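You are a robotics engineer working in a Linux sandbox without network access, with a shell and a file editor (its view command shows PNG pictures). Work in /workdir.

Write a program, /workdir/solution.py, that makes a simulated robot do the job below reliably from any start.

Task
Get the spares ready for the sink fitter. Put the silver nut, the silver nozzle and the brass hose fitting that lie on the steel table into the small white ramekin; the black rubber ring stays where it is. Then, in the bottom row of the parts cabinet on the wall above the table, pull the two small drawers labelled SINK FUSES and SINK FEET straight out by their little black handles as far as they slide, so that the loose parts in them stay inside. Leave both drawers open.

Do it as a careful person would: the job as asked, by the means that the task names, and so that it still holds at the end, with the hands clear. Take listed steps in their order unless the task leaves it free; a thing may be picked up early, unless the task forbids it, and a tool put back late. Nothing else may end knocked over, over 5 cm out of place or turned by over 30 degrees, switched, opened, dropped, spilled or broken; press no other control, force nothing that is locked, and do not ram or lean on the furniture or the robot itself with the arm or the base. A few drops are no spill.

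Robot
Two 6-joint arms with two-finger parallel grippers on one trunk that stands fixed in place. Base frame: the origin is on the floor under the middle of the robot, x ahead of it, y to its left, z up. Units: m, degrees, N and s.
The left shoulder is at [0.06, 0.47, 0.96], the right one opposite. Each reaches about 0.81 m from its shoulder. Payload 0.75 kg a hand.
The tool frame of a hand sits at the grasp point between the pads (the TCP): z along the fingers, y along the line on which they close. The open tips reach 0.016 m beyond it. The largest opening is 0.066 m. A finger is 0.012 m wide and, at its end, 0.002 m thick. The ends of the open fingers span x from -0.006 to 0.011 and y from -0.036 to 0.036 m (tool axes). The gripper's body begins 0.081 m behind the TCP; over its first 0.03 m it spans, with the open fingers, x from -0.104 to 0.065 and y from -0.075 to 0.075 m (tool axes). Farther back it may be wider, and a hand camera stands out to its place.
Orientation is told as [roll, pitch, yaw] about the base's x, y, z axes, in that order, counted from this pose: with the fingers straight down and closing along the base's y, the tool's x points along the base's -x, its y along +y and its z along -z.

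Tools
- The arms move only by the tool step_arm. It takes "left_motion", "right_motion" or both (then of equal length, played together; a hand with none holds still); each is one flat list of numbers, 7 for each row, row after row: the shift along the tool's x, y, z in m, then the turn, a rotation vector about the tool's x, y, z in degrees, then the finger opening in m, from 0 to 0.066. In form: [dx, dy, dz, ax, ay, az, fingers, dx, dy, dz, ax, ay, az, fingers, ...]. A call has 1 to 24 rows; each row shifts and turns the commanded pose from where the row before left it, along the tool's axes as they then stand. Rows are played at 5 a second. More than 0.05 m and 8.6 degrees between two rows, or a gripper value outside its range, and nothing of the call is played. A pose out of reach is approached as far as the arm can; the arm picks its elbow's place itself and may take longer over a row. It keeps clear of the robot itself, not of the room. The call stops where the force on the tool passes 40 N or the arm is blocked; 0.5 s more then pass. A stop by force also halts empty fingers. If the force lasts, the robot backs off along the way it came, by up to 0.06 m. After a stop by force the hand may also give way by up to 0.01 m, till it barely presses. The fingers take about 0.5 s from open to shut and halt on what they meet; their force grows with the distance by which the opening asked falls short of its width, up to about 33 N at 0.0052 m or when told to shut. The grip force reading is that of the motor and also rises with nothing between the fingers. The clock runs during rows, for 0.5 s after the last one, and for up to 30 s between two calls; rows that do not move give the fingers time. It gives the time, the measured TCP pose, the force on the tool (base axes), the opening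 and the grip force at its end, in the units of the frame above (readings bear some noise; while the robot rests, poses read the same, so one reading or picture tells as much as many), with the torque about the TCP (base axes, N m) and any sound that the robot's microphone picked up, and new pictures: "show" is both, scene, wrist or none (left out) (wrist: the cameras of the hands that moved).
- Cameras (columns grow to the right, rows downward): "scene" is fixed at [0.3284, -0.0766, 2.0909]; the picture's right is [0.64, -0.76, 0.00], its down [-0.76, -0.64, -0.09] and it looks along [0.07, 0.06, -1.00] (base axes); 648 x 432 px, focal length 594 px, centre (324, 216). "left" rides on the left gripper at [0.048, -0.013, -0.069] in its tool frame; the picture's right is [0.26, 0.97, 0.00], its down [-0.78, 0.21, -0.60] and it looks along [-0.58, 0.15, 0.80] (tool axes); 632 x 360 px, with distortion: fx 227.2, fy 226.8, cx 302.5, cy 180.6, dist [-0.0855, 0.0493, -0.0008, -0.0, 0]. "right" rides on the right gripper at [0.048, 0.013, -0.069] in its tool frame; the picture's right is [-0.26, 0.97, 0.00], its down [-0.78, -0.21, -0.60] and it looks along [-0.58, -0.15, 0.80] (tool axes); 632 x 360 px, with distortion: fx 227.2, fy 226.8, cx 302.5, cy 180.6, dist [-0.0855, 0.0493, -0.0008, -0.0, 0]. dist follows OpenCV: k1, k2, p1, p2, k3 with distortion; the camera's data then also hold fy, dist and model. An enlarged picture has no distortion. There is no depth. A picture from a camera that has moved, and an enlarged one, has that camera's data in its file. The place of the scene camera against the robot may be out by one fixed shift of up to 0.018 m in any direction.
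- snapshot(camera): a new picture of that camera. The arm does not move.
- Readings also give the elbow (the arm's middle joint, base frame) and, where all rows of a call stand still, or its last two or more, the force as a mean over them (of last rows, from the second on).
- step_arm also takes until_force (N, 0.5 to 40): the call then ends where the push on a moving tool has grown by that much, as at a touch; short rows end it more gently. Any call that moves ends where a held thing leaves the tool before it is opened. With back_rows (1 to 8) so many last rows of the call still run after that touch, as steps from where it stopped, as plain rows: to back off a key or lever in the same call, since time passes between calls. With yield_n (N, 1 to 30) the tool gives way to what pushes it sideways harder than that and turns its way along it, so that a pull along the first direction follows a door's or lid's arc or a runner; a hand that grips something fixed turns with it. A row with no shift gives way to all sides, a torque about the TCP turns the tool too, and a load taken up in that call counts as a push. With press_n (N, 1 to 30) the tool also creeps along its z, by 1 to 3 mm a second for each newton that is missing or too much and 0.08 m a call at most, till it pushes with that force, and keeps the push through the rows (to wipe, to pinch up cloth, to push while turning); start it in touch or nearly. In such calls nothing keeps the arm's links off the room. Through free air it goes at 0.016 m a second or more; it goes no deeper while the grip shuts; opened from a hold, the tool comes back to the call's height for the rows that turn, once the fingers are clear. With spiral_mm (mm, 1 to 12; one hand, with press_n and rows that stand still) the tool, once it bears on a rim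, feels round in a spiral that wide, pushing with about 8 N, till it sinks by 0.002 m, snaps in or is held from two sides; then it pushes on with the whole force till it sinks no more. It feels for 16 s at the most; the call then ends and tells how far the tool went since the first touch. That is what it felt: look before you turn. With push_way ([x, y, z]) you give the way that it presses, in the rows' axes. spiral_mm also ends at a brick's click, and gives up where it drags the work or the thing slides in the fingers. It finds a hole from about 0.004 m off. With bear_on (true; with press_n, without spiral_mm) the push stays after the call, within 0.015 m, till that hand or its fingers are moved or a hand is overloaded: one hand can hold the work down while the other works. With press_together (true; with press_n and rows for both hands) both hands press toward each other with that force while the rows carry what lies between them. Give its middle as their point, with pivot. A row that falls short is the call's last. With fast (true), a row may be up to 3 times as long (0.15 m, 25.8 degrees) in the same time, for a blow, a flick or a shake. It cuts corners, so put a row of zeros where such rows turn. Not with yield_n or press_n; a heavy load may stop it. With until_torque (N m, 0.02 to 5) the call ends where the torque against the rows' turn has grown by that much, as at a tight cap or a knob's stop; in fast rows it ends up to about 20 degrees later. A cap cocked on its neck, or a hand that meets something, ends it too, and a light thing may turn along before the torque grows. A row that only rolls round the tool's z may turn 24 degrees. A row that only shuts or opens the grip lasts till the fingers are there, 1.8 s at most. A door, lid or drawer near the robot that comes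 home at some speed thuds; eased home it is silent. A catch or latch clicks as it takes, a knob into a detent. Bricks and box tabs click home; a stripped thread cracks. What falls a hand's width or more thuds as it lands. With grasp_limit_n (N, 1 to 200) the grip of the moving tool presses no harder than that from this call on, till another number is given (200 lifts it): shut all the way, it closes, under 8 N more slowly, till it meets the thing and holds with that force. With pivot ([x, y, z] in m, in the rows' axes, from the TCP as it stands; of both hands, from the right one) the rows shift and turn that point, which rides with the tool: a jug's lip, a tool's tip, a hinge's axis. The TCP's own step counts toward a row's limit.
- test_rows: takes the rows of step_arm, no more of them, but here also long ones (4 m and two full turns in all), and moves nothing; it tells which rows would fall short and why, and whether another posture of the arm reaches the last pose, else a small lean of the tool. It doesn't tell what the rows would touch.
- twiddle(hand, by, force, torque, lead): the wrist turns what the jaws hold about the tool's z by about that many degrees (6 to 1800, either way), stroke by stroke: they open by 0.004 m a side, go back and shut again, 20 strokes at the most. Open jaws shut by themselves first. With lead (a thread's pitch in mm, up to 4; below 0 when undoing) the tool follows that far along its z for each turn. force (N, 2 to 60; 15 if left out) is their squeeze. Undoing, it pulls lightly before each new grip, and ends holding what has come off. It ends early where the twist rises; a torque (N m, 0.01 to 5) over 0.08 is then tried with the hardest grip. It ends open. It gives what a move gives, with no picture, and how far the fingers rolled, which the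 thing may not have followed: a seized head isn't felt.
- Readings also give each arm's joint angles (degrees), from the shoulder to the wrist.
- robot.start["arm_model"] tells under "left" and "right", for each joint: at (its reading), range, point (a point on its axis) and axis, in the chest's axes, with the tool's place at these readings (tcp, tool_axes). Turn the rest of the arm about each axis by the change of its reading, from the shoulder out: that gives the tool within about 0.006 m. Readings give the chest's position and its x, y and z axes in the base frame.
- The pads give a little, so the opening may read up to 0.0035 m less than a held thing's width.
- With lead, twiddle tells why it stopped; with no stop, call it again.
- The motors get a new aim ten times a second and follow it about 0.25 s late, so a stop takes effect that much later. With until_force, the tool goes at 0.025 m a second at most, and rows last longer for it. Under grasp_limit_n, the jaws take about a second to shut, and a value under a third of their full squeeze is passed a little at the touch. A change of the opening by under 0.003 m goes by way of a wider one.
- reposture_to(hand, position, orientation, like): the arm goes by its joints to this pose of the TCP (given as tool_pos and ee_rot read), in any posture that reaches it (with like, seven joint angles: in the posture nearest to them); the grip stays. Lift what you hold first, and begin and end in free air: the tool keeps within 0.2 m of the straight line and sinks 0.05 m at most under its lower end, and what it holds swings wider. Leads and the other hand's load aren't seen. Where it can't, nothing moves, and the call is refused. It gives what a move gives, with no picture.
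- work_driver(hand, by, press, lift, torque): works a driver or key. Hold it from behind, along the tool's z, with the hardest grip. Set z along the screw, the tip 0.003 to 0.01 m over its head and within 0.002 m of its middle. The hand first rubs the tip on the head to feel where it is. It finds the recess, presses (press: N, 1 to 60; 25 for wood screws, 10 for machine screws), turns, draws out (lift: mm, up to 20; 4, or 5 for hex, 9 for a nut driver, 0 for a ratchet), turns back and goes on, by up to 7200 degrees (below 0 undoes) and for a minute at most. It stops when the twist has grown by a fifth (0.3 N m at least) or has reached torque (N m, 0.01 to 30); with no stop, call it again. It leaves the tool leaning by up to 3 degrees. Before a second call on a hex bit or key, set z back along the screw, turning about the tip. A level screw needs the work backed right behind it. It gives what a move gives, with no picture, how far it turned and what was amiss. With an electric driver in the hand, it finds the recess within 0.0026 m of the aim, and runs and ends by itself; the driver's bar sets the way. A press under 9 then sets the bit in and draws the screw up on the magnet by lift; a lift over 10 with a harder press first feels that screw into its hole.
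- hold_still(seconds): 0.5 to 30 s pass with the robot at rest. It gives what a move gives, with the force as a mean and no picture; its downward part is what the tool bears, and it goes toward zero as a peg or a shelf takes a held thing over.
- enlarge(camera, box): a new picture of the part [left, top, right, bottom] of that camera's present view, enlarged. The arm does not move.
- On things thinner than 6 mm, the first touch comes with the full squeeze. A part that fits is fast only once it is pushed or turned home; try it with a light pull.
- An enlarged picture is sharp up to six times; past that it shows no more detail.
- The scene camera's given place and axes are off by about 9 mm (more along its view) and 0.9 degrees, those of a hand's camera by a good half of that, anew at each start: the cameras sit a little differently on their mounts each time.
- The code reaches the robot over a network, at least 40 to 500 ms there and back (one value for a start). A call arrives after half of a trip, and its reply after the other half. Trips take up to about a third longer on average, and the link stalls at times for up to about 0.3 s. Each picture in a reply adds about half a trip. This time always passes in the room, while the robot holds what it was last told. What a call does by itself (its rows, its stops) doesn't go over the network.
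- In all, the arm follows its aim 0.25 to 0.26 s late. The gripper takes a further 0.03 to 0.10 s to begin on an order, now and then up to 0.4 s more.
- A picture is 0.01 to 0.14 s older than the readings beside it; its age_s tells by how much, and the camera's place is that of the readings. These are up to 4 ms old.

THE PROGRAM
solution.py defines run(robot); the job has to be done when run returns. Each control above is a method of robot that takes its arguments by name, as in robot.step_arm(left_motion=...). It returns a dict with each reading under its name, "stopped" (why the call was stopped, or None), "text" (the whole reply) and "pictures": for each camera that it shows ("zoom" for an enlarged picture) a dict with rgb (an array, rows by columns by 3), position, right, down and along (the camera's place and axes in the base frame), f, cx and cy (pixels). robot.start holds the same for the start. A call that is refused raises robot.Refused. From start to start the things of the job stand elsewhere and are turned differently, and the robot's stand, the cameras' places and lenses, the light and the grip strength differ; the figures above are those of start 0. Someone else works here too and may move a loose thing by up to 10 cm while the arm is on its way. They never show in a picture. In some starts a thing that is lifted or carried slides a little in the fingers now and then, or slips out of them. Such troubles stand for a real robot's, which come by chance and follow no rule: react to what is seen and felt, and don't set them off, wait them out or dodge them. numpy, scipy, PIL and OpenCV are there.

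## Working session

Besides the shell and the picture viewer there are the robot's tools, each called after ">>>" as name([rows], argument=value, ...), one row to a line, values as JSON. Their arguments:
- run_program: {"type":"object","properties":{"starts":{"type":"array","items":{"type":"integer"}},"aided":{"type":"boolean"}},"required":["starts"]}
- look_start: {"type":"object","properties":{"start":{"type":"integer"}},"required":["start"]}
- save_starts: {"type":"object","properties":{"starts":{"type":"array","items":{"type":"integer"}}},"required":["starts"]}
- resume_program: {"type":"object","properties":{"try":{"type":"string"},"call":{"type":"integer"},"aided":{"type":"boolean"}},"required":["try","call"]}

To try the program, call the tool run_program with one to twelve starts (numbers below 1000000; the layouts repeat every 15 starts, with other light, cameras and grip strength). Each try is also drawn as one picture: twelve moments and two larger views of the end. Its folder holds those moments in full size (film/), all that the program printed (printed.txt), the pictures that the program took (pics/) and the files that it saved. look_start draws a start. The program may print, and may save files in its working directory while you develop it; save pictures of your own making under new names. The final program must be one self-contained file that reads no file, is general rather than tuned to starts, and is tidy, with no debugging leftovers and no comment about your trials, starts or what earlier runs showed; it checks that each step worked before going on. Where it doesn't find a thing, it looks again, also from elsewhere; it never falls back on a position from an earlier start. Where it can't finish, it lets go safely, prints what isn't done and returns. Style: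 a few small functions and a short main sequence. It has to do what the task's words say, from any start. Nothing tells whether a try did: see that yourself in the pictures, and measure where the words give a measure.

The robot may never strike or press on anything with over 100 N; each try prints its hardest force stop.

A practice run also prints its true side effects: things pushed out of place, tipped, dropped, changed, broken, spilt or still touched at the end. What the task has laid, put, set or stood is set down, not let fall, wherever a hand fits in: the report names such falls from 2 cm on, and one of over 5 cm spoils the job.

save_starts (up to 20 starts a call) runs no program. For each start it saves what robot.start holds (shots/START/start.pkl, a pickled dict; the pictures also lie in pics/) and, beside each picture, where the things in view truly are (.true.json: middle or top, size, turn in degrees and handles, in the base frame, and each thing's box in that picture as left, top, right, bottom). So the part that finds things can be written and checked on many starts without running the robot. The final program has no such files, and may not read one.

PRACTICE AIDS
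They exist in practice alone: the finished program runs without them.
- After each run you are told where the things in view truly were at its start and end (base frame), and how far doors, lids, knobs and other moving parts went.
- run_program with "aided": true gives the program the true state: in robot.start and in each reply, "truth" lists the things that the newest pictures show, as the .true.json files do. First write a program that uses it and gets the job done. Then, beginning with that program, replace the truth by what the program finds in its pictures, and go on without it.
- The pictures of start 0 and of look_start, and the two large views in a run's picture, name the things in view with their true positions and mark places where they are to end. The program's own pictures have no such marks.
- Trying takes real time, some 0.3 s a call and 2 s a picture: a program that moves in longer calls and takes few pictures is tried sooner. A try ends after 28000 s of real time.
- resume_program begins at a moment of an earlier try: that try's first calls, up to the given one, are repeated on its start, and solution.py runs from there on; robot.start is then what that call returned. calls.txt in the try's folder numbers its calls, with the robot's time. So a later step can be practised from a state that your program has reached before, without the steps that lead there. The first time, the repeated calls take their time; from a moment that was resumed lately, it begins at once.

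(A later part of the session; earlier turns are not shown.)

```bash
cd /workdir; ls -la dev; cat dev/p1_model.py
```

```text
total 140
drwxr-xr-x 3 agent agent  4096 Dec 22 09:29 .
drwxr-xr-x 7 agent agent  4096 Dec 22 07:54 ..
-rw-r--r-- 1 agent agent  2085 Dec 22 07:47 common.py
-rw-r--r-- 1 agent agent  2314 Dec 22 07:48 lib0.py
-rw-r--r-- 1 agent agent   637 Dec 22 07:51 mont.py
drwxr-xr-x 2 agent agent  4096 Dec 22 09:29 old
-rw-r--r-- 1 agent agent   923 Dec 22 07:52 ov.py
-rw-r--r-- 1 agent agent  5861 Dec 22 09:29 p1_model.py
-rw-r--r-- 1 agent agent 17876 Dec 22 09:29 p2_sight.py
-rw-r--r-- 1 agent agent  9577 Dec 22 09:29 p3_arm.py
-rw-r--r-- 1 agent agent   643 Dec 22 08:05 showlog.py
-rw-r--r-- 1 agent agent  1805 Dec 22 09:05 t_cab.py
-rw-r--r-- 1 agent agent  2477 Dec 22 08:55 t_dims.py
-rw-r--r-- 1 agent agent  2612 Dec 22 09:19 t_edge.py
-rw-r--r-- 1 agent agent  1605 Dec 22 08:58 t_fing.py
-rw-r--r-- 1 agent agent  1948 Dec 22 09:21 t_label.py
-rw-r--r-- 1 agent agent  1757 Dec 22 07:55 t_reach.py
-rw-r--r-- 1 agent agent   604 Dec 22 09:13 t_room.py
-rw-r--r-- 1 agent agent   860 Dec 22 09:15 t_surv.py
-rw-r--r-- 1 agent agent  1494 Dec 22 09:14 t_tab.py
-rw-r--r-- 1 agent agent  1541 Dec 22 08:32 vis.py
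-rw-r--r-- 1 agent agent  2546 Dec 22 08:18 x_base.py
-rw-r--r-- 1 agent agent  2302 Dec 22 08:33 x_data.py
-rw-r--r-- 1 agent agent  1868 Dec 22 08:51 x_flip.py
-rw-r--r-- 1 agent agent  2059 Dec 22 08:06 x_fric.py
-rw-r--r-- 1 agent agent  2809 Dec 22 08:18 x_job.py
-rw-r--r-- 1 agent agent  6606 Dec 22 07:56 x_truth.py
"""Put three spares into the ramekin, then pull two labelled drawers fully open.

Every place comes from the pictures: known shapes are fitted to their edges, first
with the scene camera and then, close up, with the camera of the working hand.
The constants are the shapes of the robot, the furniture and the parts, in metres.
"""
import itertools
from collections import namedtuple

import cv2
import numpy as np
from scipy.spatial.transform import Rotation

PARTS = ("nut", "nozzle", "hose fitting")
LABELS = ("SINK FUSES", "SINK FEET")

# The robot.
SHOULDER = {"left": np.array([0.06, 0.47, 0.96]), "right": np.array([0.06, -0.47, 0.96])}
UPPER_ARM, FOREARM, HAND = 0.3059, 0.3, 0.1997
JOINT_LOW = np.radians([-170, -88, 15, -85, -100, -168])
JOINT_HIGH = np.radians([170, 80, 163, 85, 122, 168])
PLATE = np.array([[-0.24, -0.61, 0.0], [0.18, 0.61, 0.835]])
OPEN = 0.066
FINGER_CORNER = np.array([0.008, 0, 0.016])

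# The furniture, in the room frame: its origin is on the floor under the handle of the
# cabinet's bottom right drawer, x runs left along the wall and y out of the wall.
TABLE = np.array([[-0.087, -0.165], [0.61, 0.199]])
TABLE_Z, RAMEKIN_FLOOR = 0.88, 0.005
HANDLE_Z, COLUMN, ROW, FRONT, TRAVEL = 1.228, 0.105, 0.085, -0.026, 0.13
CABINET = np.array([[-0.056, -0.19, 1.19], [0.581, FRONT, 1.54]])
FURNITURE = np.array([
    CABINET,
    [[-0.035, -0.19, 1.22], [0.56, 0.004, 1.49]],     # its handles
    [[-1.5, -0.6, 0.0], [1.5, -0.19, 2.5]],           # wall
    [[-0.087, -0.19, 0.0], [0.61, -0.175, 0.96]],     # splashback
    [[-0.35, -0.19, 1.02], [-0.245, -0.065, 1.7]],    # can crusher
    [[-0.39, -0.19, 1.15], [-0.24, -0.06, 1.7]],      # its head
    [[0.385, 0.43, 0.0], [1.2, 1.5, 0.92]],           # side counter
    [[0.46, 0.45, 0.0], [1.2, 1.5, 1.03]],            # what stands on it
    [[0.6, 0.43, 0.0], [1.2, 1.5, 1.2]],
])
UP = np.array([0.0, 0, 1])


class Trouble(Exception):
    """A step did not work out."""


# ---------------------------------------------------------------- geometry

def rot(axes, angles):
    return Rotation.from_euler(axes, angles, degrees=True).as_matrix()


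def frame(place, turn=np.eye(3)):
    """One pose or an array of poses, as 4 x 4 matrices."""
    pose = np.zeros((*np.broadcast_shapes(np.shape(place)[:-1], turn.shape[:-2]), 4, 4))
    pose[..., :3, :3], pose[..., :3, 3], pose[..., 3, 3] = turn, place, 1
    return pose


def apply(pose, points):
    return np.asarray(points) @ np.swapaxes(pose[..., :3, :3], -1, -2) + pose[..., :3, 3]


def length(v):
    return np.linalg.norm(v, axis=-1)


def unit(v):
    return v / np.maximum(length(v), 1e-12)[..., None]


def between(start, end, shares):
    """Poses along the straight way from one pose to another."""
    shares = np.reshape(shares, (-1, 1))
    turn = Rotation.from_matrix(end[:3, :3] @ start[:3, :3].T).as_rotvec()
    return frame(start[:3, 3] + shares * (end - start)[:3, 3],
                 Rotation.from_rotvec(shares * turn).as_matrix() @ start[:3, :3])


def degrees_apart(a, b):
    return Rotation.from_matrix(a[:3, :3] @ b[:3, :3].T).magnitude() * 180 / np.pi


def levelling(pose):
    """The least turn that brings a pose's z axis upright."""
    return Rotation.align_vectors([UP], [pose[:3, 2]])[0].as_matrix()


def pointing(heading, pitch):
    """Tool axes with level jaws and the fingers `pitch` degrees below the horizon."""
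    return rot("ZY", np.stack(np.broadcast_arrays(heading, 90 + pitch), -1))


def forward(side, q):
    """Elbow places and tool poses for joint angles."""
    upper = Rotation.from_euler("ZY", q[..., :2])
    fore = upper * Rotation.from_rotvec(q[..., 2:3] * [0, 1, 0])
    tool = (fore * Rotation.from_euler("ZYZ", q[..., 3:])).as_matrix()
    elbow = SHOULDER[side] + upper.apply(UPPER_ARM * UP)
    return elbow, frame(elbow + fore.apply(FOREARM * UP) + HAND * tool[..., 2], tool)


def inverse(side, pose):
    """Joint angles for tool poses; the elbow comes out straight where they are too far."""
    x, y, z = (pose[..., :3, 3] - HAND * pose[..., :3, 2] - SHOULDER[side]).T
    bend = np.arccos(np.clip((x * x + y * y + z * z - UPPER_ARM ** 2 - FOREARM ** 2) / (2 * UPPER_ARM * FOREARM), -1, 1))
    lean = np.arctan2(np.hypot(x, y), z) - np.arctan2(FOREARM * np.sin(bend), UPPER_ARM + FOREARM * np.cos(bend))
    fore = Rotation.from_euler("ZY", np.stack([np.arctan2(y, x), lean + bend], -1))
    m = (fore.inv().as_matrix() @ pose[..., :3, :3]).T
    way = np.copysign(1, m[2, 0])
    return np.stack([np.arctan2(y, x), lean, bend, np.arctan2(way * m[2, 1], way * m[2, 0]),
                     way * np.arccos(np.clip(m[2, 2], -1, 1)), np.arctan2(way * m[1, 2], -way * m[0, 2])], -1)


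def reachable(q):
    return np.all((q > JOINT_LOW) & (q < JOINT_HIGH), -1) & (abs(q[..., 4]) > 0.15)


def gripper_balls(opening):
    """Balls (x, y, z, radius) in the tool frame that stand for the gripper."""
    balls = [[x, side * (opening / 2 + thick), 0.016 - back, 0] for back in np.linspace(0, 0.06, 16)
             for x in (0.008 + 0.28 * back, -0.003 - 0.36 * back) for thick in (0, 0.002 + 0.42 * back) for side in (-1, 1)]
    balls += [[x, y, -0.09, 0.018] for x in (-0.01, 0.01) for y in np.linspace(-0.062, 0.062, 7)]
    balls += [[0.052, y, -0.08, 0.014] for y in (-0.013, 0.013)]
    balls += [[-0.098, 0, -0.11, 0.03], [-0.065, 0, -0.12, 0.025]]
    return np.array(balls + [[0, 0, z, 0.038] for z in (-0.125, -0.16, -0.2)])


def box_gap(points, box):
    beyond = np.maximum(box[0] - points, points - box[1])
    return length(np.maximum(beyond, 0)) + np.minimum(beyond.max(-1), 0)


def tube_gap(points, place, inner, outer, top):
    """Distance to an upright tube that stands on the table."""
    section = np.stack([length(points[..., :2] - place[:2]), points[..., 2]], -1)
    return box_gap(section, np.array([[inner, 0], [outer, top]]))
```

```bash
cd /workdir; cat dev/p2_sight.py
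```

```text
# ---------------------------------------------------------------- shapes
# A shape gives the points and tangents of the edges that it shows to an eye.

def strokes(lines, step):
    """Points and tangents along polylines."""
    points, tangents = [], []
    for line in map(np.array, lines):
        way = np.r_[0, np.cumsum(length(np.diff(line, axis=0)))]
        at = np.arange(way[-1] % step / 2, way[-1], step)
        points.append(np.stack([np.interp(at, way, axis) for axis in line.T], 1))
        tangents.append(unit(np.diff(line, axis=0))[np.searchsorted(way, at, "right") - 1])
    return np.concatenate(points), np.concatenate(tangents)


class Turned:
    """A solid given by rings (radius, height in mm), of which the first `hexagons` have six sides."""

    def __init__(self, rings, hexagons=0):
        self.rings, self.hexagons = np.array(rings) / 1000, hexagons
        self.radius, self.height = self.rings.max(0)
        self.loops = [self.ring(k, np.linspace(0, 2 * np.pi, 7 if k < hexagons else 37)) for k in range(len(rings))]
        self.hull, self.middle = np.concatenate(self.loops), UP * self.height / 2

    def ring(self, k, angles):
        radius, height = self.rings[k]
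        return np.stack([radius * np.cos(angles), radius * np.sin(angles), height + 0 * angles], -1)

    def resting(self, place, turn=np.eye(3), level=TABLE_Z):
        """Its pose when it rests on a level, turned so, with its middle over `place`."""
        return frame([*(place - turn @ self.middle)[:2], level - (self.hull @ turn[2]).min()], turn)

    def turns(self, fallen):
        """The ways in which it can rest: upright, or else fallen over."""
        upright = [rot("z", yaw) for yaw in ((0, 20, 40) if self.hexagons else (0,))]
        if not fallen:
            return upright
        tilts = (100,) if self.hexagons else (90, 134)
        lying = [rot("ZYZ", [yaw, tilt, 30]) for tilt in tilts for yaw in range(0, 360, 15)]
        return lying + [turn @ rot("x", 180) for turn in upright]

    def __call__(self, eye):
        lines = list(self.loops)
        for k, (radius, height) in enumerate(self.rings):
            if k and height - self.rings[k - 1, 1] > 0.003:
                graze = np.arccos(radius / max(length(eye[:2]), radius)) * np.array([-1, 1])
                sides = np.arange(6) * np.pi / 3 if k < self.hexagons else np.arctan2(eye[1], eye[0]) + graze
                lines += list(np.stack([self.ring(k - 1, sides), self.ring(k, sides)], 1))
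        points, tangents = strokes(lines, self.radius / 7)
        x, y, z = (points + unit(eye - points) * np.linspace(0.001, 3 * self.radius, 40)[:, None, None]).T
        flat = np.cos(np.arctan2(y, x) % (np.pi / 3) - np.pi / 6) / np.cos(np.pi / 6)
        out = np.hypot(x, y) * np.where(z < np.r_[0, self.rings[:, 1]][self.hexagons], flat, 1)
        seen = np.all(out > np.interp(z, self.rings[:, 1], self.rings[:, 0], 0, 0) - 0.0003, 1)
        return points[seen], tangents[seen]


SHAPES = {
    "nut": Turned([(13.8, 0), (13.8, 8.1), (12.5, 9.8), (7.4, 9.8), (7.4, 15.5), (6, 17)]),
    "nozzle": Turned([(10.7, 0), (10.7, 6.5), (9.4, 8.5), (6.8, 8.5), (6.8, 22.4), (5.3, 24), (1.7, 24)], 3),
    "hose fitting": Turned([(12.5, 0), (12.5, 9.3), (10.8, 10.8), (6.1, 10.8), (7.1, 19.7), (7.1, 27.2),
                            (7.1, 34.4), (6.2, 35.7), (4.8, 38)], 3),
    "ramekin": Turned([(40, 0), (43.5, 42), (39.1, 42)]),
    "ring": Turned([(23, 0), (23, 5), (15.5, 5)]),
}


def fingertips(width):
    corners = np.array([(11.1, 6.8, 2), (8, 1.5, 16), (8, 0, 16), (-1.8, 0, 16), (-6.5, 1.1, 2)]) / 1000
    outline = strokes([(corners + [0, width / 2, 0]) * [1, side, 1] for side in (-1, 1)], 0.0006)
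    return lambda eye: outline


def drawer_fronts(handles, step):
    """The shape of the drawer fronts whose handles have their middles at these places."""
    bend = np.linspace(0, np.pi / 2, 6)
    half = np.r_[[[0.028, FRONT, 0]], 0.0125 * np.c_[np.cos(bend), np.sin(bend) - 1, 0 * bend] + [0.0155, 0, 0]]
    bar = np.r_[half, half[::-1] * [-1, 1, 1]]
    face = np.array([[x * 0.0475, FRONT, 0.014 + z * 0.038] for x, z in [(-1, -1), (1, -1), (1, 1), (-1, 1), (-1, -1)]])

    def shape(eye):
        lines = []
        for place in handles:
            flank = 0.004 * unit(np.cross(np.gradient(bar, axis=0), eye - bar - place))
            lines += [place + bar + flank, place + bar - flank, place + face]
        return strokes(lines, step)
    return shape


def handle_place(column, row=0, pulled=0.0):
    return np.array([column * COLUMN, pulled, HANDLE_Z + row * ROW])


def table_and_cabinet(eye):
    (right, back), (left, front) = TABLE
    edge = strokes([[[x, y, TABLE_Z] for x, y in [(right, back), (right, front), (left, front), (left, back)]]], 0.006)
    fronts = drawer_fronts([handle_place(*cell) for cell in np.ndindex(6, 4)], 0.025)(eye)
    return [np.concatenate(both) for both in zip(edge, fronts)]


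# ---------------------------------------------------------------- seeing

# The score is the share of an outline that lies on edges; the merit also counts the outline's length.
Fit = namedtuple("Fit", "score merit pose")


class View:
    """A picture free of distortion, its camera's pose and the run of its edges."""

    def __init__(self, picture, correction=np.eye(4)):
        self.rgb, self.f = picture["rgb"], picture["f"]
        self.size = np.array(self.rgb.shape[1::-1])
        self.centre = np.array([picture["cx"], picture["cy"]]) - 0.5
        self.pose = correction @ frame(picture["position"], np.transpose([picture[k] for k in ("right", "down", "along")]))
        self.eye, self.fields = self.pose[:3, 3], {}

    def project(self, points):
        local = (points - self.eye) @ self.pose[:3, :3]
        return self.centre + self.f * local[..., :2] / np.maximum(local[..., 2:], 1e-3)

    def shows(self, points):
        pixels = self.project(points)
        return np.all((pixels >= 0) & (pixels < self.size - 1), -1)

    def colours(self, points):
        """The picture's colours at a two-dimensional array of points."""
        return cv2.remap(self.rgb, self.project(points).astype(np.float32), None, cv2.INTER_LINEAR).astype(float)

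    def edges(self, grain, blur):
        """Per pixel, twice the direction across its edge, as a vector as long as the edge is clear."""
        key = round(2 * max(grain, 1)) / 2, round(blur)
        if key not in self.fields and key[1]:
            self.fields[key] = cv2.GaussianBlur(self.edges(grain, 0), (0, 0), key[1])
        elif key not in self.fields:
            image = cv2.GaussianBlur(np.log(self.rgb.astype(np.float32) + 20), (0, 0), key[0])
            dy, dx = np.gradient(image * key[0], axis=(0, 1))
            double = ((dx + 1j * dy) ** 2).mean(-1)
            size = np.sqrt(abs(double)) + 1e-9
            usual = cv2.GaussianBlur(size, (0, 0), 6 * key[0]) + 0.004
            double *= np.tanh((size / usual) ** 2 / 2) / size ** 2
            self.fields[key] = np.stack([double.real, double.imag], -1).astype(np.float32)
        return self.fields[key]

    def agreement(self, points, tangents, moves, grain, blur=0.0):
        """How well an outline lies on edges, after each move (a shift and a small turn about its middle)."""
        run = unit(self.project(points + 1e-4 * tangents) - self.project(points))
        across = -(run @ [1, 1j]) ** 2
        weights = np.stack([across.real, across.imag], -1).astype(np.float32).ravel() / len(points)
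        scale = self.f / length(points.mean(0) - self.eye)
        edges, axes = self.edges(grain * scale, blur * scale), np.eye(3)[:, None]
        effect = np.concatenate([[points - self.eye], axes + 0 * points, np.cross(axes, points - points.mean(0))])
        effect = (effect @ self.pose[:3, :3]).transpose(2, 0, 1).astype(np.float32)
        scores = []
        for some in np.array_split(np.c_[np.ones(len(moves)), moves].astype(np.float32), len(moves) // 1000 + 1):
            x, y, depth = some @ effect
            zoom, (cx, cy) = np.float32(self.f) / np.maximum(depth, 1e-3), self.centre.astype(np.float32)
            found = cv2.remap(edges, x * zoom + cx, y * zoom + cy, cv2.INTER_LINEAR)
            scores.append(found.reshape(len(some), -1) @ weights)
        return np.concatenate(scores)

    def outline(self, shape, pose):
        points, tangents = shape(apply(np.linalg.inv(pose), self.eye))
        return apply(pose, points), tangents @ pose[:3, :3].T

    def leeway(self, point, across, along, tilt=0, yaw=0):
        """Rows of moves: so far across and along the line of sight, so many degrees of tilt and of yaw."""
        ray = unit(point - self.eye)
        side = unit(np.cross(ray, self.pose[:3, 0]))
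        moves = np.diag(np.radians([0, 0, 0, tilt, tilt, yaw]))
        moves[:3, :3] = across * side, across * np.cross(ray, side), along * ray
        return moves

    def fit(self, shape, pose, leeway, grain, blur, tries=2000, rounds=16):
        """The pose, within the leeway, at which a shape lies best on the edges."""
        random = np.random.default_rng(0)
        points, tangents = self.outline(shape, pose)
        shares = random.uniform(-1, 1, (tries, len(leeway)))
        for width in np.linspace(blur, 0, rounds):
            best = shares[np.argsort(-self.agreement(points, tangents, shares @ leeway, grain, width))[:40]]
            a, b, c = best[random.integers(40, size=(3, 400))]
            stray = random.uniform(0, 1, (400, 1)) * (b - c) + 0.02 * width / blur * random.normal(size=a.shape)
            shares = np.r_[best, np.clip(a + stray, -1, 1)]
        move, middle = best[0] @ leeway, points.mean(0)
        pose = frame(middle + move[:3], Rotation.from_rotvec(move[3:]).as_matrix()) @ frame(-middle) @ pose
        points, tangents = self.outline(shape, pose)
        score = self.agreement(points, tangents, np.zeros((1, 6)), grain)[0] / max(self.shows(points).mean(), 0.6)
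        return Fit(score, (score - 0.15) * np.sqrt(len(points)), pose)


def best_of(fits, count=1):
    return sorted(fits, key=lambda fit: -fit.merit)[:count]


def right_colour(view, name, pose):
    """Whether what lies at this pose is brass, black or silver, as the thing of that name is."""
    shape = SHAPES[name]
    body = shape.hull * [0.75, 0.75, 1] if name != "ring" else shape.ring(1, np.arange(40)) * [0.85, 0.85, 1]
    around = apply(pose, shape.middle) + 2 * shape.radius * np.c_[np.cos(np.arange(60)), np.sin(np.arange(60)), np.zeros(60)]
    around = around[view.shows(around)]
    if not len(around):
        return False
    own, table = (np.median(view.colours(points[None])[0], 0) + 10 for points in (apply(pose, body), around))
    red, green, blue = np.log(own / table)
    return green < -0.15 if name == "ring" else (red - blue > 0.4) == (name == "hose fitting")


def lettering(ink):
    """Writing, cropped and brought to a standard size and contrast."""
    rows, columns = np.flatnonzero(ink.max(1) > 0.5), np.flatnonzero(ink.max(0) > 0.5)
    ink = cv2.resize(ink[rows[0]:rows[-1] + 1, columns[0]:columns[-1] + 1], (100, 12), interpolation=cv2.INTER_AREA)
    ink = cv2.GaussianBlur(ink, (0, 0), 0.8)
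    return (ink - ink.mean()) / (ink.std() + 1e-6)


def label_misfit(view, room, handle, text):
    """How unlike the text the label over a handle is, with the letters' widths left free."""
    x, z = np.meshgrid(np.linspace(0.039, -0.039, 260), np.linspace(0.0435, 0.0235, 66))
    grey = view.colours(apply(room, handle + np.stack([x, FRONT + 0 * x, z], -1))).mean(-1)
    dark, light = np.percentile(grey, [3, 80])
    if light < dark + 20:
        return np.inf
    typed = cv2.putText(np.zeros((80, 45 * len(text)), np.uint8), text, (10, 60), cv2.FONT_HERSHEY_SIMPLEX, 2, 255, 7)
    seen, wanted = lettering(np.clip((light - grey) / (light - dark), 0, 1)), lettering(typed / 255)
    total = np.r_[0, np.full(99, np.inf)]
    for cost in ((seen[:, :, None] - wanted[:, None]) ** 2).mean(0):
        total = cost + np.min([total + 0.3, np.r_[np.inf, total[:-1]], np.r_[np.inf, np.inf, total[:-2]] + 0.3], 0)
    return total[-1] / 100


class World:
    """The room and the things on its table, as last seen."""

    def __init__(self, robot):
        self.robot = robot
        self.things = {}    # name: pose, of what stands on the table
        self.stowed = {}    # name: offset from the ramekin's middle, of the parts that are in it
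        self.pulled = {}    # column: how far that drawer of the bottom row is out
        self.find_room()

    def find_room(self):
        """Fit the table and the cabinet, and correct the scene camera so that they come out level."""
        for picture in (self.robot.start, None, None):
            view = View((picture or self.robot.snapshot(camera="scene"))["pictures"]["scene"])
            guesses = [frame([0.6, 0, 0], rot("z", yaw)) @ frame([-0.2, 0, 0]) for yaw in range(0, 181, 5)]
            rough = [view.fit(table_and_cabinet, pose, np.diag([0.25, 0.25, 0.01, 0, 0, 0.05]), 0.002, 0.008, 12000, 8)
                     for pose in guesses]
            fit, = best_of(view.fit(table_and_cabinet, fit.pose, view.leeway(fit.pose[:3, 3] + UP, 0.025, 0.06, 3, 3),
                                    0.002, 0.006, 10000, 30) for fit in best_of(rough, 5))
            if fit.score > 0.27:
                self.correction = frame(view.eye, levelling(fit.pose)) @ frame(-view.eye)
                self.correction[2, 3] -= (self.correction @ fit.pose)[2, 3]
                self.room = self.correction @ fit.pose
                return
        raise Trouble("the table and the cabinet were not found")

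    def places(self, step, margin):
        """A grid of places on the table."""
        low, high = TABLE + [[margin], [-margin]]
        lines = [np.linspace(a, b, int((b - a) / step) + 2) for a, b in zip(low, high)]
        return apply(self.room, list(itertools.product(*lines, [TABLE_Z])))

    def middle(self, name):
        return apply(self.things[name], SHAPES[name].middle)

    def table_view(self, zoom=4):
        """The scene camera's view of the table, pieced together from enlargements."""
        view = View(self.robot.snapshot(camera="scene")["pictures"]["scene"], self.correction)
        spots = np.concatenate([self.places(0.02, 0) + height * UP for height in (0, 0.04)])
        pixels, tile = view.project(spots[view.shows(spots)]).astype(int), view.size // zoom
        low = np.maximum(pixels.min(0) - 3, 0)
        corners = np.minimum(low + np.unique((pixels - low) // tile, axis=0) * tile, view.size - tile)
        low, high = corners.min(0), corners.max(0) + tile
        rgb = cv2.resize(view.rgb[low[1]:high[1], low[0]:high[0]], None, fx=zoom, fy=zoom)
        for corner in corners:
            box = [int(v) for v in (*corner, *corner + tile)]
            piece = self.robot.enlarge(camera="scene", box=box)["pictures"]["zoom"]
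            x, y = (corner - low) * zoom
            patch = rgb[y:y + view.size[1], x:x + view.size[0]]
            patch[:] = np.clip(piece["rgb"] * np.median((patch + 1.0) / (piece["rgb"] + 1.0), (0, 1)), 0, 255)
        return View({**piece, "rgb": rgb, "cx": piece["cx"] + x, "cy": piece["cy"] + y}, self.correction)

    def behind_cabinet(self, view, point):
        ray = apply(np.linalg.inv(self.room), np.linspace(point, view.eye, 60))
        return box_gap(ray, CABINET).min() < 0.004

    def search(self, view, name, fallen):
        """The likeliest poses of a thing on the table."""
        shape, fits = SHAPES[name], []
        slide = np.c_[0.06 * self.room[:3, :2].T, np.zeros((2, 4))]
        for place in self.places(0.125, 0.06):
            fits += best_of((view.fit(shape, shape.resting(place, turn), slide, 0.0005, 0.001, 8000, 4)
                             for turn in shape.turns(fallen)), 2)
        fits = [fit for fit in fits if not self.behind_cabinet(view, apply(fit.pose, shape.middle))]
        return [view.fit(shape, fit.pose, view.leeway(fit.pose[:3, 3], 0.002, 0.01, 3, 10), 0.0005, 0.0005, 500, 8)
                for fit in best_of(fits, 8)]

    def survey(self, parts):
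        """Look for the ramekin, the ring and these parts with the scene camera."""
        view, seen = self.table_view(), {}
        for fallen, names in ((False, ["ramekin", "ring"]), (False, parts), (True, parts)):
            fits = [(name, fit) for name in names if name not in seen for fit in self.search(view, name, fallen)]
            for name, fit in sorted(fits, key=lambda pair: -pair[1].merit):
                place = apply(fit.pose, SHAPES[name].middle)
                free = all(length((place - self.middle(other))[:2]) > SHAPES[other].radius + 0.005 for other in seen)
                if name not in seen and free and fit.score > 0.33 and right_colour(view, name, fit.pose):
                    seen[name] = fit
                    self.things[name] = SHAPES[name].resting(place, fit.pose[:3, :3] if fallen else np.eye(3))
        return seen

    def gaps(self, points, skip=()):
        """Distances from points to the furniture, with a margin, and to the things on the table."""
        local = apply(np.linalg.inv(self.room), points)
        drawers = [np.array([[column * COLUMN - 0.05, -0.1, 1.19], [column * COLUMN + 0.05, out + 0.004, 1.28]])
                   for column, out in self.pulled.items()]
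        gaps = [box_gap(local, box) - 0.012 for box in [*FURNITURE, *drawers]]
        gaps += [box_gap(local, np.c_[TABLE, [0, TABLE_Z]]) + 0.004, box_gap(points, PLATE) - 0.01]
        for name, pose in self.things.items():
            if name not in skip:
                hull, middle = apply(pose, SHAPES[name].hull), self.middle(name)
                inner = 0.038 if name == "ramekin" else -1
                gaps.append(tube_gap(points, middle, inner, length((hull - middle)[:, :2]).max(), hull[:, 2].max()))
        return np.min(gaps, 0)
```

```bash
cd /workdir; cat dev/p3_arm.py; cat dev/vis.py; cat dev/common.py; cat dev/showlog.py
```

```text
# ---------------------------------------------------------------- moving

class Arm:
    """One arm. Its goals are true tool poses; `error` leads from the pose that it reads to the true one."""

    def __init__(self, side, world):
        self.side, self.world, self.robot = side, world, world.robot
        self.read(self.robot.start)
        self.aim, self.grip = self.reading, OPEN
        self.sag, self.slack, self.error = np.zeros(6), np.zeros(6), np.eye(4)
        self.lens = View(self.robot.start["pictures"][side], np.linalg.inv(self.reading))
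        self.mount = Fit(0, 0, np.eye(4))
        self.load = None    # the name of the part in the hand and its pose in the tool frame

    def read(self, reply):
        turn = rot("xyz", reply[self.side + "_ee_rot"]) @ np.diag([-1.0, 1, -1])
        self.reading, self.width = frame(reply[self.side + "_tool_pos"], turn), reply[self.side + "_grip_width"]

    @property
    def pose(self):
        return self.reading @ self.error

    def joints(self, poses):
        return inverse(self.side, poses @ np.linalg.inv(self.error))

    def clearance(self, q, opening, skip=()):
        """Least gap, for each row of joint angles, between the arm with its load and all else."""
        balls = gripper_balls(opening)
        if self.load:
            hull = apply(self.load[1], SHAPES[self.load[0]].hull[::3])
            balls = np.r_[balls, np.c_[hull, np.zeros(len(hull))]]
        elbow, tool = forward(self.side, q)
        tool = tool @ self.error
        hand = balls[:, :3] @ tool[:, :3, :3].transpose(0, 2, 1) + tool[:, None, :3, 3]
        links = [np.linspace(elbow, end, 8, axis=1) for end in (apply(tool, -HAND * UP), (elbow + SHOULDER[self.side]) / 2)]
        gaps = self.world.gaps(np.concatenate([hand, *links], 1), skip)
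        return (gaps - np.r_[balls[:, 3], np.full(16, 0.045)]).min(1)

    def play(self, poses, **options):
        """Send the commanded pose through these poses. False if the arm stopped on the way."""
        steps = [self.aim]
        for pose in poses:
            parts = int(max(length((pose - steps[-1])[:3, 3]) / 0.045, degrees_apart(pose, steps[-1]) / 8)) + 1
            steps += list(between(steps[-1], pose, np.arange(1, parts + 1) / parts))
        for first in range(1, len(steps), 24):
            rows = []
            for pose in steps[first:first + 24]:
                step, self.aim = np.linalg.inv(self.aim) @ pose, pose
                rows += [*step[:3, 3], *Rotation.from_matrix(step[:3, :3]).as_rotvec(degrees=True), self.grip]
            reply = self.robot.step_arm(**{self.side + "_motion": [float(v) for v in rows]}, **options)
            self.read(reply)
            stopped = reply["stopped"] or "short" in reply["text"]
            if stopped:
                self.aim, self.slack = self.reading, -self.sag
            if self.load and self.width < 0.004:
                name, self.load = self.load[0], None
                raise Trouble(f"the {name} slipped out of the fingers")
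            if stopped:
                return False
        return True

    def follow(self, path, pace):
        """Go along a path of joint angles, the command leading by the joints' sag and friction."""
        reach = length((self.reading[:3, 3] - SHOULDER[self.side])[:2])
        band = np.radians([0.17, 1.85 * reach, 0.4, 0.2, 0.3, 0.3])
        self.sag = np.clip(inverse(self.side, self.aim) - inverse(self.side, self.reading) - self.slack, -0.045, 0.045)
        strides = np.maximum(length(np.diff(forward(self.side, path)[1][:, :3, 3], axis=0)) / pace,
                             abs(np.diff(path, axis=0)).max(1) / (3.5 * pace))
        way = np.r_[0, np.cumsum(strides + 1e-6)]
        t = np.linspace(0, 1, int(1.2 * way[-1]) + 3)
        q = np.stack([np.interp((t + t * t * (3 - 2 * t)) / 2 * way[-1], way, joint) for joint in path.T], 1)
        commands = []
        for k in range(len(q)):
            ahead = np.clip((q[min(k + 3, len(q) - 1)] - q[k]) / np.radians(0.15), -1, 1) ** 3
            self.slack = self.slack + ahead * band - abs(ahead) * self.slack
            commands.append(q[k] + self.sag + self.slack)
        commands = np.array(commands)
        commands[:, 2] = np.maximum(commands[:, 2], 0.15)
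        return self.play(forward(self.side, commands)[1])

    def glide(self, goal, pace=0.012):
        """Go straight to a pose."""
        path = self.joints(between(self.pose, goal, np.linspace(0, 1, 9)))
        if path[:, 2].min() < 0.15 or np.ptp(np.sign(path[:, 4])):
            raise Trouble(f"out of the {self.side} arm's reach")
        return self.follow(path, pace)

    def settle(self, goal, within, pace=0.012):
        """Glide to a pose until the readings agree with it. True if they came to."""
        for _ in range(6):
            askew = degrees_apart(goal, self.pose) > 2
            if length((goal - self.pose)[:3, 3]) < within and not askew:
                break
            self.glide(goal if askew else frame(goal[:3, 3], self.pose[:3, :3]), pace)
        return length((goal - self.pose)[:3, 3]) < within + 0.002

    def fingers(self, opening):
        self.grip = float(np.clip(opening, 0, OPEN))
        self.play([self.aim] * 3)

    def detour(self, end, skip):
        """A path of joint angles to `end`: the direct one if it is clear, else one by way of a third posture."""
        start, random = inverse(self.side, self.reading), np.random.default_rng(0)
        first, last = self.clearance(np.array([start, end]), self.grip, skip)
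        best, best_path = -0.02, None
        for spread in np.linspace(0, 1, 300) ** 2 * 0.7:
            via = (start + end) / 2 + spread * random.normal(size=6)
            if spread and (not reachable(via) or via[4] * end[4] < 0 or via[2] < min(start[2], end[2])):
                continue
            path = np.r_[np.linspace(start, via, 16), np.linspace(via, end, 16)[1:]]
            way = np.r_[0, np.cumsum(length(np.diff(forward(self.side, path)[1][:, :3, 3], axis=0)))]
            wanted = np.minimum(0.025, np.minimum(first + 0.1 * way, last + 0.1 * (way[-1] - way)))
            spare = (self.clearance(path, self.grip, skip) - wanted).min()
            if spare > best:
                best, best_path = spare, path
            if best > -0.002:
                break
        if best_path is None:
            raise Trouble(f"no clear way for the {self.side} arm")
        return best_path

    def travel(self, goal, skip=()):
        """Go through free air to a pose."""
        end = self.joints(goal)
        if end[4] * inverse(self.side, self.reading)[4] < 0:
            self.flip_wrist(np.sign(end[4]))
        for _ in range(4):
            if self.follow(self.detour(end, skip), 0.022 if self.load else 0.035):
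                return
            if length((goal - self.pose)[:3, 3]) < 0.02:
                return
        raise Trouble(f"the {self.side} arm keeps being stopped")

    def folded(self, lean, bend, wrist):
        """A tool pose over the robot's own plate, clear of the room."""
        q = np.radians([-70 if self.side == "left" else 70, lean, bend, 0, wrist, 0])
        return forward(self.side, q)[1]

    def flip_wrist(self, way):
        """Bend the wrist through straight to its other side: down for the table, up for the drawers."""
        self.travel(self.folded(-10, 102, -30 * way) @ self.error)
        goal = self.folded(-10, 102, 30 * way)
        turn = Rotation.from_matrix(goal[:3, :3] @ np.diag([-1.0, 1, -1])).as_euler("xyz", degrees=True)
        like = [70, -21, 0, 113, 0, 30 * way, 0]
        self.read(self.robot.reposture_to(hand=self.side, position=goal[:3, 3].tolist(), orientation=turn.tolist(), like=like))
        self.aim = goal
        if degrees_apart(goal, self.reading) > 10:
            self.aim = self.reading
            raise Trouble(f"the {self.side} wrist did not come round")

    def rest(self):
        goal = self.folded(-16, 107, 74) @ self.error
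        if length((goal - self.pose)[:3, 3]) > 0.04:
            self.travel(goal)

    def look(self, point, radius):
        """The hand camera's view of a ball round a point."""
        point, size = apply(np.linalg.inv(self.pose), point), self.lens.size
        half = size / 2 * np.clip(2 * radius * self.lens.f / length(point - self.lens.eye) / size[1], 0.25, 1)
        middle = np.clip(self.lens.project(apply(self.mount.pose, point)), half, size - half)
        box = [int(v) for v in (*middle - half, *middle + half)]
        picture = self.robot.enlarge(camera=self.side, box=box)["pictures"]["zoom"]
        self.reading = View(picture).pose @ np.linalg.inv(self.lens.pose)
        return View(picture, self.pose @ np.linalg.inv(self.reading @ self.mount.pose))

    def calibrate(self):
        """Learn from the fingertips how the camera sits on the hand, unless that is well known."""
        if self.mount.score < 0.9:
            view = self.look(apply(self.pose, 0.01 * UP), 0.04)
            shape, pose = fingertips(self.width), self.pose
            pose = view.fit(shape, pose, view.leeway(pose[:3, 3], 0.016, 0.02), 0.0003, 0.0012, 60000).pose
            fit = view.fit(shape, pose, view.leeway(pose[:3, 3], 0.002, 0.004), 0.0003, 0.0003)
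            if fit.score > max(self.mount.score, 0.5):
                self.mount = fit._replace(pose=self.mount.pose @ np.linalg.inv(self.pose) @ fit.pose)

    def correct(self, move):
        """Take note that the hand, with all that it sees, truly lies moved by this much."""
        self.error = np.linalg.inv(self.reading) @ move @ self.pose
import sys,pickle,time,re
exec(open('/workdir/dev/p1_model.py').read()); exec(open('/workdir/dev/p3_sight.py').read())
from common import load,origin,RC,save
NAMES={'nut':'wash arm nut','nozzle':'rinse nozzle','hose fitting':'hose tail','ramekin':'ramekin'}
def log(r): return pickle.load(open(f'/workdir/runs/{r}/log.pkl','rb'))
def draw(view,shape,pose,im=None,k=1,col=(255,0,0)):
    if im is None: im=cv2.resize(view.rgb,None,fx=k,fy=k,interpolation=cv2.INTER_CUBIC)
    P=apply(pose,shape(apply(np.linalg.inv(pose),view.eye))[0])
    for u in (view.project(P)+.5)*k-.5:
        if np.all(abs(u)<5000): cv2.circle(im,(int(u[0]*16),int(u[1]*16)),12,col,-1,cv2.LINE_AA,4)
    return im
def crop(view,shape,pose,size=260,rad=0.028,text='',over=True):
    c=apply(pose,[0,0,getattr(shape,'height',0)/2]); u=view.project(c); r=rad*view.f/((c-view.eye)@view.pose[:3,2]); k=size/2/r
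    im=cv2.warpAffine(view.rgb,np.array([[k,0,size/2-k*u[0]],[0,k,size/2-k*u[1]]]),(size,size),flags=cv2.INTER_CUBIC)
    if over:
        P=apply(pose,shape(apply(np.linalg.inv(pose),view.eye))[0])
        for v in (view.project(P)-u)*k+size/2: cv2.circle(im,(int(v[0]*16),int(v[1]*16)),10,(255,0,0),-1,cv2.LINE_AA,4)
    cv2.putText(im,text,(2,12),0,0.42,(255,255,0),1); return im
def sheet(ims,cols,f='/tmp/m.png'):
    H=max(i.shape[0] for i in ims);W=max(i.shape[1] for i in ims)
    o=np.zeros(((len(ims)+cols-1)//cols*H,cols*W,3),np.uint8)
    for k,im in enumerate(ims): o[k//cols*H:k//cols*H+im.shape[0],k%cols*W:k%cols*W+im.shape[1]]=im
    save(f,o)
import json,pickle,numpy as np,cv2
from scipy.spatial.transform import Rotation as Rot
from scipy.optimize import least_squares
def load(i):
    s=pickle.load(open(f'/workdir/shots/{i}/start.pkl','rb'))
    T={}
    for c in ['scene','left','right']:
        for t in json.load(open(f'/workdir/shots/{i}/pics/000_{c}.true.json'))['things']: T.setdefault(t['name'],t)
    return s,T
S=np.sqrt(.5)
RC=np.array([[S,-S,0],[S,S,0],[0,0,1]])
def origin(T):
    h=np.array(T['sink feet drawer']['handles'][0]); return np.array([h[0],h[1],0])
def proj(p,P):
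    d=np.asarray(P,float)-p['position']
    z=d@p['along']; x=d@p['right']/z; y=d@p['down']/z
    if 'dist' in p:
        k1,k2,p1,p2,k3=p['dist']; r2=x*x+y*y; g=1+k1*r2+k2*r2*r2+k3*r2**3
        x,y=x*g+2*p1*x*y+p2*(r2+2*x*x),y*g+p1*(r2+2*y*y)+2*p2*x*y
    return np.stack([p['cx']+p['f']*x,p['cy']+p.get('fy',p['f'])*y],-1)
def warp(p,P):
    uv=proj(p,P).astype(np.float32)-0.5
    return cv2.remap(p['rgb'],uv[...,0],uv[...,1],cv2.INTER_LINEAR)
def loadpic(f):
    p={k:(np.array(v) if isinstance(v,list) else v) for k,v in json.load(open(f[:-4]+'.json')).items()}
    p['rgb']=cv2.imread(f)[...,::-1].copy(); return p
def save(f,rgb): cv2.imwrite(f,np.ascontiguousarray(rgb[...,::-1]))
def adjust(p,x):
    q=dict(p); R=Rot.from_rotvec(x[3:6]).as_matrix()
    q['position']=p['position']+x[:3]
    for k in ('right','down','along'): q[k]=R@p[k]
    return q
def truecam(i):
    s,_=load(i); p=s['pictures']['scene']
    th=json.load(open(f'/workdir/shots/{i}/pics/000_scene.true.json'))['things']
    P=[];U=[]
    for t in th:
        b=t.get('box',[0,0,0,0])
        if t['name'] in('wash arm nut','ramekin','rinse nozzle','hose tail') and b[0]>0 and b[1]>0 and b[2]<647 and b[3]<431:
            c=np.array(t['centre']); 
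            if t['name']!='ramekin': c[2]-=0.003
            P.append(c);U.append([(b[0]+b[2])/2,(b[1]+b[3])/2])
    P=np.array(P);U=np.array(U)
    f=lambda x: np.r_[((proj(adjust(p,x),P)-U)/0.7).ravel(),x[:3]/0.008,x[3:]/0.012]
    r=least_squares(f,np.zeros(6),x_scale=0.01)
    return adjust(p,r.x),r
import sys,pickle,cv2,numpy as np,re
L=pickle.load(open(sys.argv[1],'rb')); pat=sys.argv[2]; cols=int(sys.argv[3]); sc=float(sys.argv[4])
ims=[]
for k,e in enumerate(L):
    if re.search(pat,f"{k}:{e['tag']}"):
        im=cv2.resize(e.get('over',e['pic']['rgb'])[...,::-1],None,fx=sc,fy=sc,interpolation=cv2.INTER_AREA); cv2.putText(im,f"{k}:{e['tag']}",(3,12),0,0.45,(0,255,255),1); ims.append(im)
H=max(i.shape[0] for i in ims);W=max(i.shape[1] for i in ims)
o=np.zeros(((len(ims)+cols-1)//cols*H,cols*W,3),np.uint8)
for k,im in enumerate(ims): o[k//cols*H:k//cols*H+im.shape[0],k%cols*W:k%cols*W+im.shape[1]]=im
cv2.imwrite('/tmp/m.png',o)
```

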